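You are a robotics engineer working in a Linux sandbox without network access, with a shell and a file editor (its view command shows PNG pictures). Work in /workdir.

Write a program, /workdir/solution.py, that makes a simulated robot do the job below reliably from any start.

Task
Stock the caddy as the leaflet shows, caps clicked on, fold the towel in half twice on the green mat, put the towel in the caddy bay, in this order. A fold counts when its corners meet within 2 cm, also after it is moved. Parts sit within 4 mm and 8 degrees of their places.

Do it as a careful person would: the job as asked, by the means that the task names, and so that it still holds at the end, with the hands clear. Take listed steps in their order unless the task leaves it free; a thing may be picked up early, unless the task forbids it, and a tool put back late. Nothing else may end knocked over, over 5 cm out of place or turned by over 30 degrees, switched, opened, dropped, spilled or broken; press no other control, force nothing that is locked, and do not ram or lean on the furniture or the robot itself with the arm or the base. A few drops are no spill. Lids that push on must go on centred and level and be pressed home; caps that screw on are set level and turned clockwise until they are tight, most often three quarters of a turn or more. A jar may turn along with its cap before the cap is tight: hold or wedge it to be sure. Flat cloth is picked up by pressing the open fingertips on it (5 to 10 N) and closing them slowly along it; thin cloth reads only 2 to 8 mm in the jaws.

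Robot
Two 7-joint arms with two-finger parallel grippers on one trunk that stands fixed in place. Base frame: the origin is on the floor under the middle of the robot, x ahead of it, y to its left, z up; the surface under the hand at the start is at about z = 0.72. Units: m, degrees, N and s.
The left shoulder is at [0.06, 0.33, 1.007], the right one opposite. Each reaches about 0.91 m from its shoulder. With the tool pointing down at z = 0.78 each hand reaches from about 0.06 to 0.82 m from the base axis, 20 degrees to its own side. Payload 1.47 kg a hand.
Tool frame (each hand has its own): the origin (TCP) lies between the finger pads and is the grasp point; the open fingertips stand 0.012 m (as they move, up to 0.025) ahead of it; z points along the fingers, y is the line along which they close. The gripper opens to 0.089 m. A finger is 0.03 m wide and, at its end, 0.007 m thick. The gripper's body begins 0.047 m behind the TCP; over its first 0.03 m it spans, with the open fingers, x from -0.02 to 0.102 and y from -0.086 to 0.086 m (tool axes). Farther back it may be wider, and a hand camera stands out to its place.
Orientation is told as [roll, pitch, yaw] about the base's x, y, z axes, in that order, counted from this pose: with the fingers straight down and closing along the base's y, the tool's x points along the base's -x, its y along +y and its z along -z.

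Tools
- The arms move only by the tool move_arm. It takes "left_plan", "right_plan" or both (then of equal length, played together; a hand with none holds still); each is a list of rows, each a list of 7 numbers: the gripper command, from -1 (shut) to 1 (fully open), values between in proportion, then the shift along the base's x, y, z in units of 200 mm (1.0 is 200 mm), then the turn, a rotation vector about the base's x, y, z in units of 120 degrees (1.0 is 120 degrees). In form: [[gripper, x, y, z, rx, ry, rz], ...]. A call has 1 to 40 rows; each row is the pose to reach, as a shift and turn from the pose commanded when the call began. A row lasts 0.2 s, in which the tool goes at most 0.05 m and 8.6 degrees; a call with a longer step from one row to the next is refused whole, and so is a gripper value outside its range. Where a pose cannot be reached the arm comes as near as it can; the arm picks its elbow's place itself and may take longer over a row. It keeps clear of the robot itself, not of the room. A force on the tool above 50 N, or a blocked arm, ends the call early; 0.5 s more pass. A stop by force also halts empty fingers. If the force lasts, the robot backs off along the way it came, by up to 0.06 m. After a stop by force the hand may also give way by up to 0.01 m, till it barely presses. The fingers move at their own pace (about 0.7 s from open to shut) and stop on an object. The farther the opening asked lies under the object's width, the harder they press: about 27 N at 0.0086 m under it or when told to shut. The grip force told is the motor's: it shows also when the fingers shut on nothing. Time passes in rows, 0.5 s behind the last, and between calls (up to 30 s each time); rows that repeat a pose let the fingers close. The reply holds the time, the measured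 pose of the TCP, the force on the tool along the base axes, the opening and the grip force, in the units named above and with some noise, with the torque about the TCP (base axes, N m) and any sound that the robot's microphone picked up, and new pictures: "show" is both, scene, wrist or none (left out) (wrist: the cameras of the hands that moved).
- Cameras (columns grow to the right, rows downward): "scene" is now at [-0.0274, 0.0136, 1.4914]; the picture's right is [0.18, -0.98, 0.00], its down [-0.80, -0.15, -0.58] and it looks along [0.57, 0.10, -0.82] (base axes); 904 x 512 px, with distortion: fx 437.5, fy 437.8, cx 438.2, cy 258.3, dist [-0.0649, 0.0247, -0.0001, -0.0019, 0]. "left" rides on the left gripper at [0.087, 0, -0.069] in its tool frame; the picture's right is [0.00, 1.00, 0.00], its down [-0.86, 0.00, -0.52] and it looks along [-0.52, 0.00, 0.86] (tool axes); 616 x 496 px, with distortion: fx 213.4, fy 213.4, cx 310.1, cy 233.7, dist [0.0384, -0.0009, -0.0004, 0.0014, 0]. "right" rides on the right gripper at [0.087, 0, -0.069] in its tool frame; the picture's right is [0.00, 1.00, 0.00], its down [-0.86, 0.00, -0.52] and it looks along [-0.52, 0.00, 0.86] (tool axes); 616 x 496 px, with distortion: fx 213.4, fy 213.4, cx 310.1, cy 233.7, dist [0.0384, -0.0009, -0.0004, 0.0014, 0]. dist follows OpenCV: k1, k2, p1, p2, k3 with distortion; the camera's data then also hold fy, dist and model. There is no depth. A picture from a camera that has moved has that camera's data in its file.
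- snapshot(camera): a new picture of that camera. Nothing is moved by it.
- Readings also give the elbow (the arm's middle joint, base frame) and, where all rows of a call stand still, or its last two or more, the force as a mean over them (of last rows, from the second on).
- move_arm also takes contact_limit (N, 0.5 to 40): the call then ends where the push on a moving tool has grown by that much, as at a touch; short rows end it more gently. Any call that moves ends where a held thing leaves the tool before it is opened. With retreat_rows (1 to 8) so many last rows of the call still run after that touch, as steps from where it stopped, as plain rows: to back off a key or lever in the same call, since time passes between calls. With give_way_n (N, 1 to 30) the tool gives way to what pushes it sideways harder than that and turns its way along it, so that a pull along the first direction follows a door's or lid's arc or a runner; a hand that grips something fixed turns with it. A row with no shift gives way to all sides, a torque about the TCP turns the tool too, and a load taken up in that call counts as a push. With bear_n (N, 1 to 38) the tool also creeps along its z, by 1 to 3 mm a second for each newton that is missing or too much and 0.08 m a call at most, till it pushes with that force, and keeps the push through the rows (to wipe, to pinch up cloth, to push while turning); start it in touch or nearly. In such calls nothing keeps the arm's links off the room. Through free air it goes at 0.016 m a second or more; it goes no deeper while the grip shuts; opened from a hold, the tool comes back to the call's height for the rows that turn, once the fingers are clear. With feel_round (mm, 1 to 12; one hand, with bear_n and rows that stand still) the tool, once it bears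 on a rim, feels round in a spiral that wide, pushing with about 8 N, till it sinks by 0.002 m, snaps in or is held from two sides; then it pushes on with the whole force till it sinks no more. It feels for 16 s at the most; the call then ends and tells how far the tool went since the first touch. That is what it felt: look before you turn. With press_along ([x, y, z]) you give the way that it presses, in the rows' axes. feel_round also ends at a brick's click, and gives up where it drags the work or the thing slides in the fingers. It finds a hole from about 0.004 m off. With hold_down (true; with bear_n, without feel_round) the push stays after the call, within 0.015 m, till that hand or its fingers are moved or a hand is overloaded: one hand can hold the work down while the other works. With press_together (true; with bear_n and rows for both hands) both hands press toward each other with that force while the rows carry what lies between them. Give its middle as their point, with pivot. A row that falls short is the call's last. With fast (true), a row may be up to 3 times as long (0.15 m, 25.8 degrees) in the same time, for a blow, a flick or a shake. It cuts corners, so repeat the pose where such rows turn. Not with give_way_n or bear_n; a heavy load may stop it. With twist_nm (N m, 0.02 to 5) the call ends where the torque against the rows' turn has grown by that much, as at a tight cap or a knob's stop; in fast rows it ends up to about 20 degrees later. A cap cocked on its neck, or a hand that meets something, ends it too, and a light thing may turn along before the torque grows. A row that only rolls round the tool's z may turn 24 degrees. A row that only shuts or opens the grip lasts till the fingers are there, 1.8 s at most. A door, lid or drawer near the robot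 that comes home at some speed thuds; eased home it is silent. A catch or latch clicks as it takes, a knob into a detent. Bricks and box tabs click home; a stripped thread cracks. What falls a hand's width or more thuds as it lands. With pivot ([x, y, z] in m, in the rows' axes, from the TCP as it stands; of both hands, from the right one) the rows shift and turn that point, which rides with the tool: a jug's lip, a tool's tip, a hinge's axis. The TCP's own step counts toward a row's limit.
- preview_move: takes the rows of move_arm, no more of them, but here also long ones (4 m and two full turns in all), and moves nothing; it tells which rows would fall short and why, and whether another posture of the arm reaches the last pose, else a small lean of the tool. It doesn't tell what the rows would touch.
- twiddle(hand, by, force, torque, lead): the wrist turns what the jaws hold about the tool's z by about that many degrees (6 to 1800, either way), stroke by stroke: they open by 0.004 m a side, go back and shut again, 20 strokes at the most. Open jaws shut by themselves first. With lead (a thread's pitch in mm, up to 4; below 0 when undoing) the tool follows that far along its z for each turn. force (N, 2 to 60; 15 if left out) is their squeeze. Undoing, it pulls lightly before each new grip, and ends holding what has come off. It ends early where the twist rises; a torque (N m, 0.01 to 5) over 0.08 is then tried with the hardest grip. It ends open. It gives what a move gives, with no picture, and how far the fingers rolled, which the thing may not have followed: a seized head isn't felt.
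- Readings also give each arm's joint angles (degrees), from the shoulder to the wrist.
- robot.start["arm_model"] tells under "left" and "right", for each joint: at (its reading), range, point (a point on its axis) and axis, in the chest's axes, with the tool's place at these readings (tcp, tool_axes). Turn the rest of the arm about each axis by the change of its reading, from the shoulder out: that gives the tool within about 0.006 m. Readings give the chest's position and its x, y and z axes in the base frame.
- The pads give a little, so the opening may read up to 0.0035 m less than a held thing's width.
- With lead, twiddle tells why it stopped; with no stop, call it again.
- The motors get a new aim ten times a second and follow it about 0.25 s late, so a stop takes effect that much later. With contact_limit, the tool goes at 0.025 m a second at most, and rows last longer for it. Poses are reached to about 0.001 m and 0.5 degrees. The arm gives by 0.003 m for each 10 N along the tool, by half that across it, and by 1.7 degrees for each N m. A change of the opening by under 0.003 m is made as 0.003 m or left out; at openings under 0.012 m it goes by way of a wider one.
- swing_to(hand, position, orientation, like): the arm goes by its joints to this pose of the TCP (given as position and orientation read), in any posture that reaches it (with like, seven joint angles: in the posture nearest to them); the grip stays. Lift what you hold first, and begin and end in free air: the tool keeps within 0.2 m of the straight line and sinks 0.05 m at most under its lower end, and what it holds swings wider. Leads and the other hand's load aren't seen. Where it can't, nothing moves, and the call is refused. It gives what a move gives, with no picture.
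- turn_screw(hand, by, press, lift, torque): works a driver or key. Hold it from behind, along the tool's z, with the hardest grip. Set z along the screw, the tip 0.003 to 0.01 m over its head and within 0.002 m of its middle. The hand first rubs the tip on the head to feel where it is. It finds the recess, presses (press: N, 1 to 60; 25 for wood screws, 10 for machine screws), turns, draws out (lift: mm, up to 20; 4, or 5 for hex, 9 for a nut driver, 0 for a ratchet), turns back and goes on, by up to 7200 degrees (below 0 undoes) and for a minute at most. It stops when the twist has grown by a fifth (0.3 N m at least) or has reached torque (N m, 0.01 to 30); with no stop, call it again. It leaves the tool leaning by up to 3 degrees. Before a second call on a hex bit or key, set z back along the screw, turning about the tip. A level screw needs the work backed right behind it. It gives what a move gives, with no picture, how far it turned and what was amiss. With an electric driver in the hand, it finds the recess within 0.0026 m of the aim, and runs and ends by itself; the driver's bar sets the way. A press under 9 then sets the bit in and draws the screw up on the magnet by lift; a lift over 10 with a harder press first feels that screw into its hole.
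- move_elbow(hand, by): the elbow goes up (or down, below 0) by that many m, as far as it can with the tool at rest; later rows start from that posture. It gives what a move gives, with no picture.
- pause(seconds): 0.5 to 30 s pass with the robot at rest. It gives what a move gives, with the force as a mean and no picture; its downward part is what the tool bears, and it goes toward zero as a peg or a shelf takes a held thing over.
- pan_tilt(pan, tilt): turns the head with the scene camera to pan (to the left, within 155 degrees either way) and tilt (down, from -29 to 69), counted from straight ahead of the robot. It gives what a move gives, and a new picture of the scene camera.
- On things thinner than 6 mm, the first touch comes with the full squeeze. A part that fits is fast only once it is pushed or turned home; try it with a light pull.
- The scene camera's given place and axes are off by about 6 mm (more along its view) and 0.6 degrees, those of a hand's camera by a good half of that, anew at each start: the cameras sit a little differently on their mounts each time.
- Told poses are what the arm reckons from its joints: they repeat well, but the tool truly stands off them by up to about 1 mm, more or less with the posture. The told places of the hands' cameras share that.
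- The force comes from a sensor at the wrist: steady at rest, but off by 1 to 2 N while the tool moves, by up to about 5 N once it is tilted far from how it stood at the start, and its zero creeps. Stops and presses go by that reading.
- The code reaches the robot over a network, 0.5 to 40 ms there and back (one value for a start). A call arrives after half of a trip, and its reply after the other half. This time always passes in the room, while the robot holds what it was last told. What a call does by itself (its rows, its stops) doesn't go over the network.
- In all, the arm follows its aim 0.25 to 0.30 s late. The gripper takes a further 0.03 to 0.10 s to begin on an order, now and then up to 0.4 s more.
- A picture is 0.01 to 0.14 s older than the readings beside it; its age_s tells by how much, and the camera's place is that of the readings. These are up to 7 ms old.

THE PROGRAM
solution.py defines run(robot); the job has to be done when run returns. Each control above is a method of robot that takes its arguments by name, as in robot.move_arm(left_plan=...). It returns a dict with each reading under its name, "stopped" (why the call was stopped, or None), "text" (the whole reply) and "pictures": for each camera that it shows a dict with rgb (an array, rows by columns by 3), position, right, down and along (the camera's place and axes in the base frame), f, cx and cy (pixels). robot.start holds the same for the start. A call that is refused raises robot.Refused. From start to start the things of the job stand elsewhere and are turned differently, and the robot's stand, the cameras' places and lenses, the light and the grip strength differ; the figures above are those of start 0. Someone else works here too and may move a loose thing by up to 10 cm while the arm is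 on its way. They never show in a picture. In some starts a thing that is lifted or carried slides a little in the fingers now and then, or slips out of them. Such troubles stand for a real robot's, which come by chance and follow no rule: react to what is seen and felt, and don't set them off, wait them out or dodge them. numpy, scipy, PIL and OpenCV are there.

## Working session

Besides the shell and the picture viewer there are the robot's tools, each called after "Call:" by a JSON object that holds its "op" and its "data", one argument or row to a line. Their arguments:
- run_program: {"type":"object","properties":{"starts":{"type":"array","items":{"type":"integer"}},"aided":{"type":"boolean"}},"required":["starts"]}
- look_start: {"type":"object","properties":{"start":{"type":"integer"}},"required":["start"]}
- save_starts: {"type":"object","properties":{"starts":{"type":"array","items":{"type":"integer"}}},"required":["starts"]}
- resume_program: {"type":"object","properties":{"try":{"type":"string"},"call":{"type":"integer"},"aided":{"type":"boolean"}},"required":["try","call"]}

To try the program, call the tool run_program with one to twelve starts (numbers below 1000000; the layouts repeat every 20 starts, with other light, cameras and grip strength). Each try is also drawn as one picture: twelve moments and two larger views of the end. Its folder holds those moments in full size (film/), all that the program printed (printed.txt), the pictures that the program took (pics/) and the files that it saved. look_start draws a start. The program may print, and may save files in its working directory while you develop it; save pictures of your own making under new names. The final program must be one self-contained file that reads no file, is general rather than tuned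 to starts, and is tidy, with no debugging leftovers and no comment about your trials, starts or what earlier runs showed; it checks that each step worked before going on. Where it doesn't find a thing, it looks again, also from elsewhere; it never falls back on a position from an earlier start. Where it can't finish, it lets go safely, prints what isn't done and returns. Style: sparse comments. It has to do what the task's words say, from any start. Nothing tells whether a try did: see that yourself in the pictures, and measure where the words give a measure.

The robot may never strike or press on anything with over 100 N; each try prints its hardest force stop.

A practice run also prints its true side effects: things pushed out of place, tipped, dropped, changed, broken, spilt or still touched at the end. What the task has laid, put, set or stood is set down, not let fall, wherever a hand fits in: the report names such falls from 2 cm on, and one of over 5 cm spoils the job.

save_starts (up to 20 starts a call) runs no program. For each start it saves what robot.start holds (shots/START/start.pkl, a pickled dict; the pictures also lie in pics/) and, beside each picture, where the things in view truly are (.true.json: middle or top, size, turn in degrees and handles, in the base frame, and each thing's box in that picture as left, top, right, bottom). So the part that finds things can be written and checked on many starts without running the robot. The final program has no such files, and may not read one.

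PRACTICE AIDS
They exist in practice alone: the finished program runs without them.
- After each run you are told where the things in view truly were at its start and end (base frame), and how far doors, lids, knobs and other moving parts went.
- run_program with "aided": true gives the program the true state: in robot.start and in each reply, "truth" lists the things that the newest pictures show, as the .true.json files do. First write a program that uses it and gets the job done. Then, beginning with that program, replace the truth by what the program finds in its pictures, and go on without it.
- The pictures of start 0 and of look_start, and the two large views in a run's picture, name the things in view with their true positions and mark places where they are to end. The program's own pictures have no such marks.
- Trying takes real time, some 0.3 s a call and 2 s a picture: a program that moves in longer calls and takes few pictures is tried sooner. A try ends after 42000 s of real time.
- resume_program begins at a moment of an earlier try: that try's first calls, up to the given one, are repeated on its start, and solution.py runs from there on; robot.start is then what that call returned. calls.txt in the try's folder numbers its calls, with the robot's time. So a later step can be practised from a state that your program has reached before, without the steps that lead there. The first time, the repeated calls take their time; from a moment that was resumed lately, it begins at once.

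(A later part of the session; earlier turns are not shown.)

View /workdir/tmp/a.png

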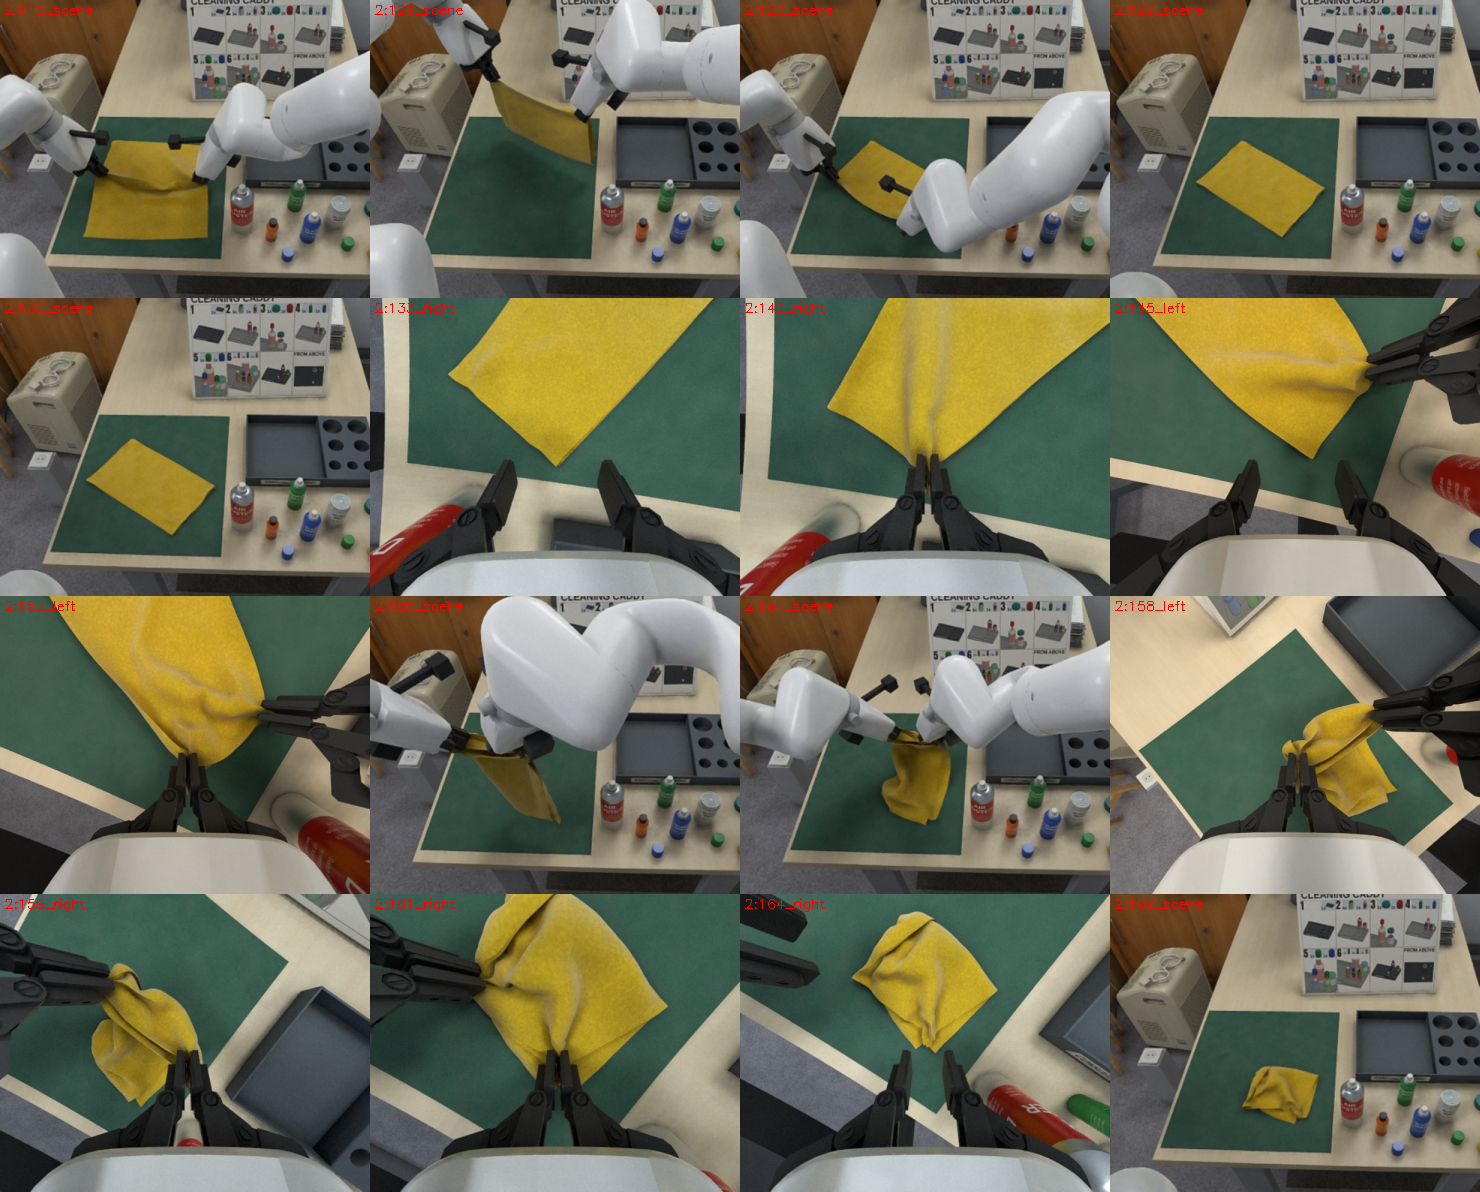

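```bash
cd /workdir; ls; ls src dev; wc -l src/*
```

```text
__pycache__
dev
pics
runs
shots
solution.py
src
start0
tmp
dev:
base.py
cl.py
clr.py
dbg.py
dry.py
e1.py
e10.py
e11.py
e12.py
e13.py
e14.py
e15.py
e16.py
e17.py
e18.py
e2.py
e3.py
e4.py
e5.py
e6.py
e7.py
e8.py
e9.py
kin.py
lib.py
mk.sh
mks.sh
mkt.sh
mock.py
ortho.py
sheet.py
t2.py
t3.py
t_caddy.py
t_held.py
t_parts.py
t_plan.py
util.py

src:
00_head.py
10_motion.py
20_caddy.py
30_parts.py
35_grips.py
40_mat.py
50_cloth.py
60_towel.py
70_stock.py
   66 src/00_head.py
  184 src/10_motion.py
  139 src/20_caddy.py
  293 src/30_parts.py
   81 src/35_grips.py
  104 src/40_mat.py
   83 src/50_cloth.py
  227 src/60_towel.py
  343 src/70_stock.py
 1520 total
```

```bash
cd /workdir; cat src/00_head.py src/10_motion.py src/50_cloth.py
```

```text
"""Stock the cleaning caddy, fold the towel twice on the mat and lay it in the caddy's bay."""
import functools
import itertools
import math

import cv2
import numpy as np
from scipy import ndimage, optimize
from scipy.spatial.transform import Rotation as Rot

TABLE = 0.72
MAT = TABLE + 0.002
HANDS = ('left', 'right')
FULL = 0.089
TOOL_AT_REST = np.diag([-1.0, 1.0, -1.0])
UP = np.array([0.0, 0.0, 1.0])


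class Failed(Exception):
    """The job can't be finished."""


class Missed(Exception):
    """A step went wrong, but can be tried again after a fresh look."""


def unit(v):
    return np.asarray(v, float) / max(np.linalg.norm(v), 1e-12)


def at(xy, z):
    return np.array([xy[0], xy[1], z], float)


def heading(v):
    return math.degrees(math.atan2(v[1], v[0]))


def toward(angle):
    return np.array([math.cos(math.radians(angle)), math.sin(math.radians(angle))])


def wrap(angle):
    return (angle + 180) % 360 - 180


def turn2(angle):
    c, s = toward(angle)
    return np.array([[c, -s], [s, c]])


def attitude(yaw, pitch=0.0):
    return Rot.from_euler('xyz', [0, pitch, yaw], degrees=True)


def lean(tilt, direction):
    """Rotation that swings the fingers by tilt degrees toward a compass direction."""
    return Rot.from_rotvec(at(toward(direction - 90), 0) * math.radians(tilt))


def split(rot):
    """A hand's rotation as a lean (rotation vector) and a yaw."""
    axis = rot.apply(UP)
    tilt = unit(np.cross(UP, axis)) * math.acos(np.clip(axis[2], -1, 1))
    return tilt, math.degrees((Rot.from_rotvec(-tilt) * rot).as_rotvec()[2])


# ---------------------------------------------------------------- cameras and arms

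class View:
    """A picture with its camera; fix is the mounting error (shift, rotation vector), gap the hand's opening."""

    def __init__(self, picture, fix=np.zeros(6), gap=None):
        self.picture, self.fix, self.gap = picture, fix, gap
        self.rgb = picture['rgb']
        axes = np.array([picture['right'], picture['down'], picture['along']], float)
        self.pos = np.array(picture['position'], float) + fix[:3] @ axes
        self.axes = Rot.from_rotvec(fix[3:]).as_matrix() @ axes
        self.f = np.array([picture['f'], picture.get('fy', picture['f'])], float)
        self.centre = np.array([picture['cx'], picture['cy']], float)
        self.dist = np.array(picture.get('dist', np.zeros(5)), float)

    def with_fix(self, fix):
        return View(self.picture, fix, self.gap)

    def project(self, points):
        q = (np.asarray(points, float) - self.pos) @ self.axes.T
        depth = np.maximum(q[..., 2], 1e-6)
        x, y = np.clip(q[..., 0] / depth, -2.2, 2.2), np.clip(q[..., 1] / depth, -2.2, 2.2)
        k1, k2, p1, p2, k3 = self.dist
        r2 = x * x + y * y
        gain = 1 + r2 * (k1 + r2 * (k2 + r2 * k3))
        return np.stack([x * gain + 2 * p1 * x * y + p2 * (r2 + 2 * x * x),
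                         y * gain + 2 * p2 * x * y + p1 * (r2 + 2 * y * y)], -1) * self.f + self.centre

    def rays(self, pixels):
        pixels = np.asarray(pixels, float)
        lens = np.array([[self.f[0], 0, self.centre[0]], [0, self.f[1], self.centre[1]], [0, 0, 1]])
        flat = cv2.undistortPointsIter(pixels.reshape(-1, 1, 2), lens, self.dist, None, None, (3, 20, 1e-9))
        rays = np.c_[flat.reshape(-1, 2), np.ones(len(flat))] @ self.axes
        return (rays / np.linalg.norm(rays, axis=1)[:, None]).reshape(pixels.shape[:-1] + (3,))

    def on_level(self, pixels, z):
        rays = self.rays(pixels)
        return self.pos + rays * ((z - self.pos[2]) / rays[..., 2])[..., None]

    def sample(self, image, points, outside=0):
        uv = self.project(points).astype(np.float32)
        grid = uv.reshape(-1, uv.shape[-2], 2)
        values = cv2.remap(image, grid, None, cv2.INTER_LINEAR, borderValue=(outside,) * 4)
        return values.reshape(uv.shape[:-1] + image.shape[2:])


class Chain:
    """Kinematics of one arm."""

    def __init__(self, model, chest):
        self.at = np.radians(model['at'])
        self.low, self.high = np.radians(model['range']).T
        self.points = np.array(model['point']) + chest
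        self.axes = np.array([unit(a) for a in model['axis']])
        self.skews = np.array([np.cross(np.eye(3), a) for a in self.axes])
        self.tcp = np.array(model['tcp']) + chest
        self.tool = Rot.from_matrix(np.array(model['tool_axes']).T).as_matrix()
        self.shoulder = self.points[0]
        self.side = np.sign(self.shoulder[1])

    def forward(self, joints):
        rot, shift, points, axes = np.eye(3), np.zeros(3), [], []
        for axis, skew, point, angle in zip(self.axes, self.skews, self.points, joints - self.at):
            points.append(rot @ point + shift)
            axes.append(rot @ axis)
            step = np.eye(3) + math.sin(angle) * skew + (1 - math.cos(angle)) * skew @ skew
            shift = shift + rot @ (point - step @ point)
            rot = rot @ step
        return rot @ self.tcp + shift, rot @ self.tool, np.array(points), np.array(axes)

    def wrist(self, pos, rot):
        return pos + rot.apply([0, 0, 0.245])

    def twist(self, pos, rot):
        """Rough angle of the last joint with the elbow up."""
        return wrap(180 + self.side * (split(rot)[1] - heading(self.wrist(pos, rot) - self.shoulder)))

    def posture(self, pos, rot, elbow=0.0, bent=30.0):
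        """Joint angles for a pose with joint 3 held at elbow degrees, or None."""
        first = -self.side * heading(self.wrist(pos, rot) - self.shoulder)
        joints = np.radians([first - 0.8 * elbow, 30, elbow, 85, 0, 60, self.twist(pos, rot)])
        aim, free = rot.as_matrix() @ TOOL_AT_REST, [0, 1, 3, 4, 5, 6]
        for _ in range(30):
            tcp, tool, points, axes = self.forward(joints)
            error = np.r_[pos - tcp, 0.3 * cv2.Rodrigues(aim @ tool.T)[0].ravel()]
            if np.linalg.norm(error) < 3e-4:
                joints = np.degrees(joints)
                joints[6] = wrap(joints[6])
                inside = np.all((joints > np.degrees(self.low) + 6) & (joints < np.degrees(self.high) - 6))
                return joints if inside and joints[3] > bent else None
            jacobian = np.c_[np.cross(axes, tcp - points), 0.3 * axes].T[:, free]
            step = jacobian.T @ np.linalg.solve(jacobian @ jacobian.T + 1e-4 * np.eye(6), error)
            joints[free] += step * min(1, 0.5 / np.abs(step).max())
        return None


class Arms:
    """Absolute moves on top of the robot's relative rows."""

    def __init__(self, robot):
        self.robot = robot
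        self.reply = robot.start
        chest = np.array(self.reply['chest position'])
        self.chain = {h: Chain(robot.start['arm_model'][h], chest) for h in HANDS}
        self.gap = {h: FULL for h in HANDS}
        self.aim = {h: self.pose(h) for h in HANDS}
        self.fix = {name: np.zeros(6) for name in (*HANDS, 'scene')}
        self.short = False
        self.snaps = 0

    def pose(self, hand):
        return (np.array(self.reply[hand + '_position'], float),
                Rot.from_euler('xyz', self.reply[hand + '_orientation'], degrees=True))

    def force(self, hand):
        return np.array(self.reply[hand + '_force'], float)

    def opening(self, hand):
        return self.reply[hand + '_opening']

    def look(self, camera):
        picture = self.robot.snapshot(camera=camera)['pictures'][camera]
        return View(picture, self.fix[camera], self.opening(camera) if camera in HANDS else None)

    def line(self, hand, pos=None, rot=None, gap=None, step=0.045, count=None, start=None):
        """Rows (position, rotation, gap) along a straight line, turning the way the wrist can."""
        pos0, rot0 = start[:2] if start else self.aim[hand]
        pos = pos0 if pos is None else np.array(pos, float)
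        rot = rot0 if rot is None else rot
        gap = (start[2] if start else self.gap[hand]) if gap is None else gap
        (tilt0, yaw0), (tilt, yaw) = split(rot0), split(rot)
        chain = self.chain[hand]
        wanted = chain.side * (chain.twist(pos, rot) - chain.twist(pos0, rot0))
        turn = wrap(yaw - yaw0)
        if abs(turn) > 5:
            turn = wanted + wrap(turn - wanted)
        angle = math.hypot(turn, math.degrees(np.linalg.norm(tilt - tilt0)))
        count = max(count or 1, math.ceil(np.linalg.norm(pos - pos0) / step), math.ceil(angle / 7.5))
        return [(pos0 + (pos - pos0) * t, Rot.from_rotvec(tilt0 + (tilt - tilt0) * t) * attitude(yaw0 + turn * t), gap)
                for t in np.arange(1, count + 1) / count]

    def play(self, ways, **options):
        """Run the rows of one or both hands; True if all of them ran."""
        count = max(len(way) for way in ways.values())
        ways = {h: list(way) + [way[-1]] * (count - len(way)) for h, way in ways.items()}
        first = 0
        while first < count:
            plans = {h: [[min(1.0, 2 * gap / FULL - 1), *((pos - self.aim[h][0]) / 0.2),
                          *(np.degrees((rot * self.aim[h][1].inv()).as_rotvec()) / 120)]
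                         for pos, rot, gap in way[first:first + 40]] for h, way in ways.items()}
            size = min(next((i for i, row in enumerate(plan) if np.linalg.norm(row[4:]) > 1.4), len(plan))
                       for plan in plans.values())
            self.reply = self.robot.move_arm(
                **{h + '_plan': np.array(plan[:size]).tolist() for h, plan in plans.items()}, **options)
            first += size
            self.short = 'out of reach' in self.reply['text']
            self.snaps += 'snap' in self.reply['text'] or 'click' in self.reply['text']
            astray = self.short or bool(self.reply['stopped'])
            for h, way in ways.items():
                pos, rot, self.gap[h] = way[first - 1]
                drifted = np.linalg.norm(self.force(h)) < 2 and np.linalg.norm(self.pose(h)[0] - pos) > 0.002
                self.aim[h] = self.pose(h) if astray or drifted or 'bear_n' in options else (pos, rot)
            if astray:
                return False
        return True

    def move(self, hand, pos=None, rot=None, gap=None, step=0.045, count=None, **options):
        return self.play({hand: self.line(hand, pos, rot, gap, step, count)}, **options)

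    def swing(self, hand, pos, rot, elbow=0.0):
        """Go by the joints to a pose in free air, in a known posture."""
        joints = self.chain[hand].posture(pos, rot, elbow)
        if joints is None:
            return False
        try:
            self.reply = self.robot.swing_to(hand=hand, position=[float(v) for v in pos], like=joints.tolist(),
                                             orientation=rot.as_euler('xyz', degrees=True).tolist())
        except self.robot.Refused:
            return False
        arrived = np.linalg.norm(self.pose(hand)[0] - pos) < 0.004 and not self.reply['stopped']
        self.aim[hand] = (np.array(pos, float), rot) if arrived else self.pose(hand)
        return arrived



# ---------------------------------------------------------------- handling cloth

TIP = 0.025
FINGER = 0.015


def gentle(poses):
    return all(np.linalg.norm(b[0] - a[0]) < 0.048 and (b[1] * a[1].inv()).magnitude() < math.radians(8.2)
               for a, b in zip(poses, poses[1:]))


class Hands:
    """Moves of the fingertips. A stance is (tip, nose, pitch, roll): the compass direction of the hand's camera
    side, how far the fingers point that way, and how far to the left of it. The hands lean further where their
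    reach needs it."""

    def __init__(self, arms):
        self.arms = arms
        self.bearing = {}

    def tip(self, hand):
        pos, rot = self.arms.aim[hand]
        return pos - rot.apply(UP) * TIP

    def pose(self, hand, tip, nose, pitch, roll=0):
        rot = lean(roll, nose + 90) * attitude(nose + 180, pitch)
        home, axis = self.arms.chain[hand].shoulder - tip, rot.apply(UP)
        far = np.linalg.norm(home)
        least, most = np.arccos(np.clip((far ** 2 + 0.27 ** 2 - np.array([0.3, 0.695]) ** 2) / (2 * far * 0.27), -1, 0.97))
        angle = math.acos(axis @ home / far)
        rot = Rot.from_rotvec(unit(np.cross(home, axis)) * (np.clip(angle, least, most) - angle)) * rot
        return tip + rot.apply(UP) * TIP, rot

    def enter(self, hand, tip, nose, pitch=0):
        self.bearing[hand] = (nose, pitch, 0)
        return self.arms.swing(hand, *self.pose(hand, np.array(tip, float), nose, pitch))

    def park(self, hand):
        return self.enter(hand, [0.3, self.arms.chain[hand].side * 0.55, 1.03], 0)

    def go(self, ways, step=0.04, gap=None, **options):
        """Follow ways {hand: [stance, ...]} of equal length together; a stance may be cut short."""
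        arms = self.arms
        rows = {h: [(*arms.aim[h], None)] for h in ways}
        last = {h: (self.tip(h), *self.bearing[h]) for h in ways}
        for goals in zip(*ways.values()):
            goals = {h: (np.array(goal[0], float), *goal[1:], *last[h][len(goal):]) for h, goal in zip(ways, goals)}
            least = max(math.ceil(np.linalg.norm(goals[h][0] - last[h][0]) / step - 1e-6) for h in ways) or 1
            for count in range(least, least + 60):
                legs = {h: [self.pose(h, *(a + (b - a) * t for a, b in zip(last[h], goals[h])))
                            for t in np.arange(1, count + 1) / count] for h in ways}
                if all(gentle(legs[h]) and gentle([self.pose(h, *last[h]), legs[h][0]]) for h in ways):
                    break
            for h in ways:
                if not gentle([rows[h][-1], legs[h][0]]):
                    legs[h] = arms.line(h, *legs[h][0], start=rows[h][-1]) + legs[h][1:]
                rows[h] += [(*leg[:2], arms.gap[h] if gap is None else gap) for leg in legs[h]]
            last = goals
        self.bearing.update({h: last[h][1:] for h in ways})
        return arms.play({h: rows[h][1:] for h in ways}, **options)

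    def over(self, point, nose, pitch, height):
        """The stance that has the fingers' rear corners at a height over a point of the mat."""
        c, s = toward(pitch)
        return at(point + FINGER * c * toward(nose), MAT + height + FINGER * abs(s)), nose, pitch, 0

    def pinch(self, spots, gap, force=6):
        """Pinch up cloth at spots {hand: (point, nose, pitch)}; returns the openings."""
        arms = self.arms
        self.go({h: [self.over(*spot, 0.04), self.over(*spot, 0.004)] for h, spot in spots.items()}, gap=gap, step=0.02)
        press = {'bear_n': force, 'press_along': [0, 0, -1]}
        arms.play({h: [(*arms.aim[h], gap)] * 4 for h in spots}, **press)
        arms.play({h: [(*arms.aim[h], g) for g in np.linspace(gap, 0.014, 5)[1:]] for h in spots}, **press)
        arms.play({h: [(arms.aim[h][0] + 0.005 * UP, arms.aim[h][1], g) for g in (0.014, 0.014, 0)] for h in spots})
        self.go({h: [(self.tip(h) + 0.03 * UP,)] for h in spots}, step=0.015)
        for h in spots: brief(arms, h, ' up')
        return {h: arms.opening(h) for h in spots}

    def release(self, hands, gap=0.03):
        self.arms.play({h: [(*self.arms.aim[h], gap)] for h in hands})
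        self.go({h: [(self.tip(h) + self.arms.aim[h][1].apply(UP) * 0.05,)] for h in hands}, step=0.02)
```

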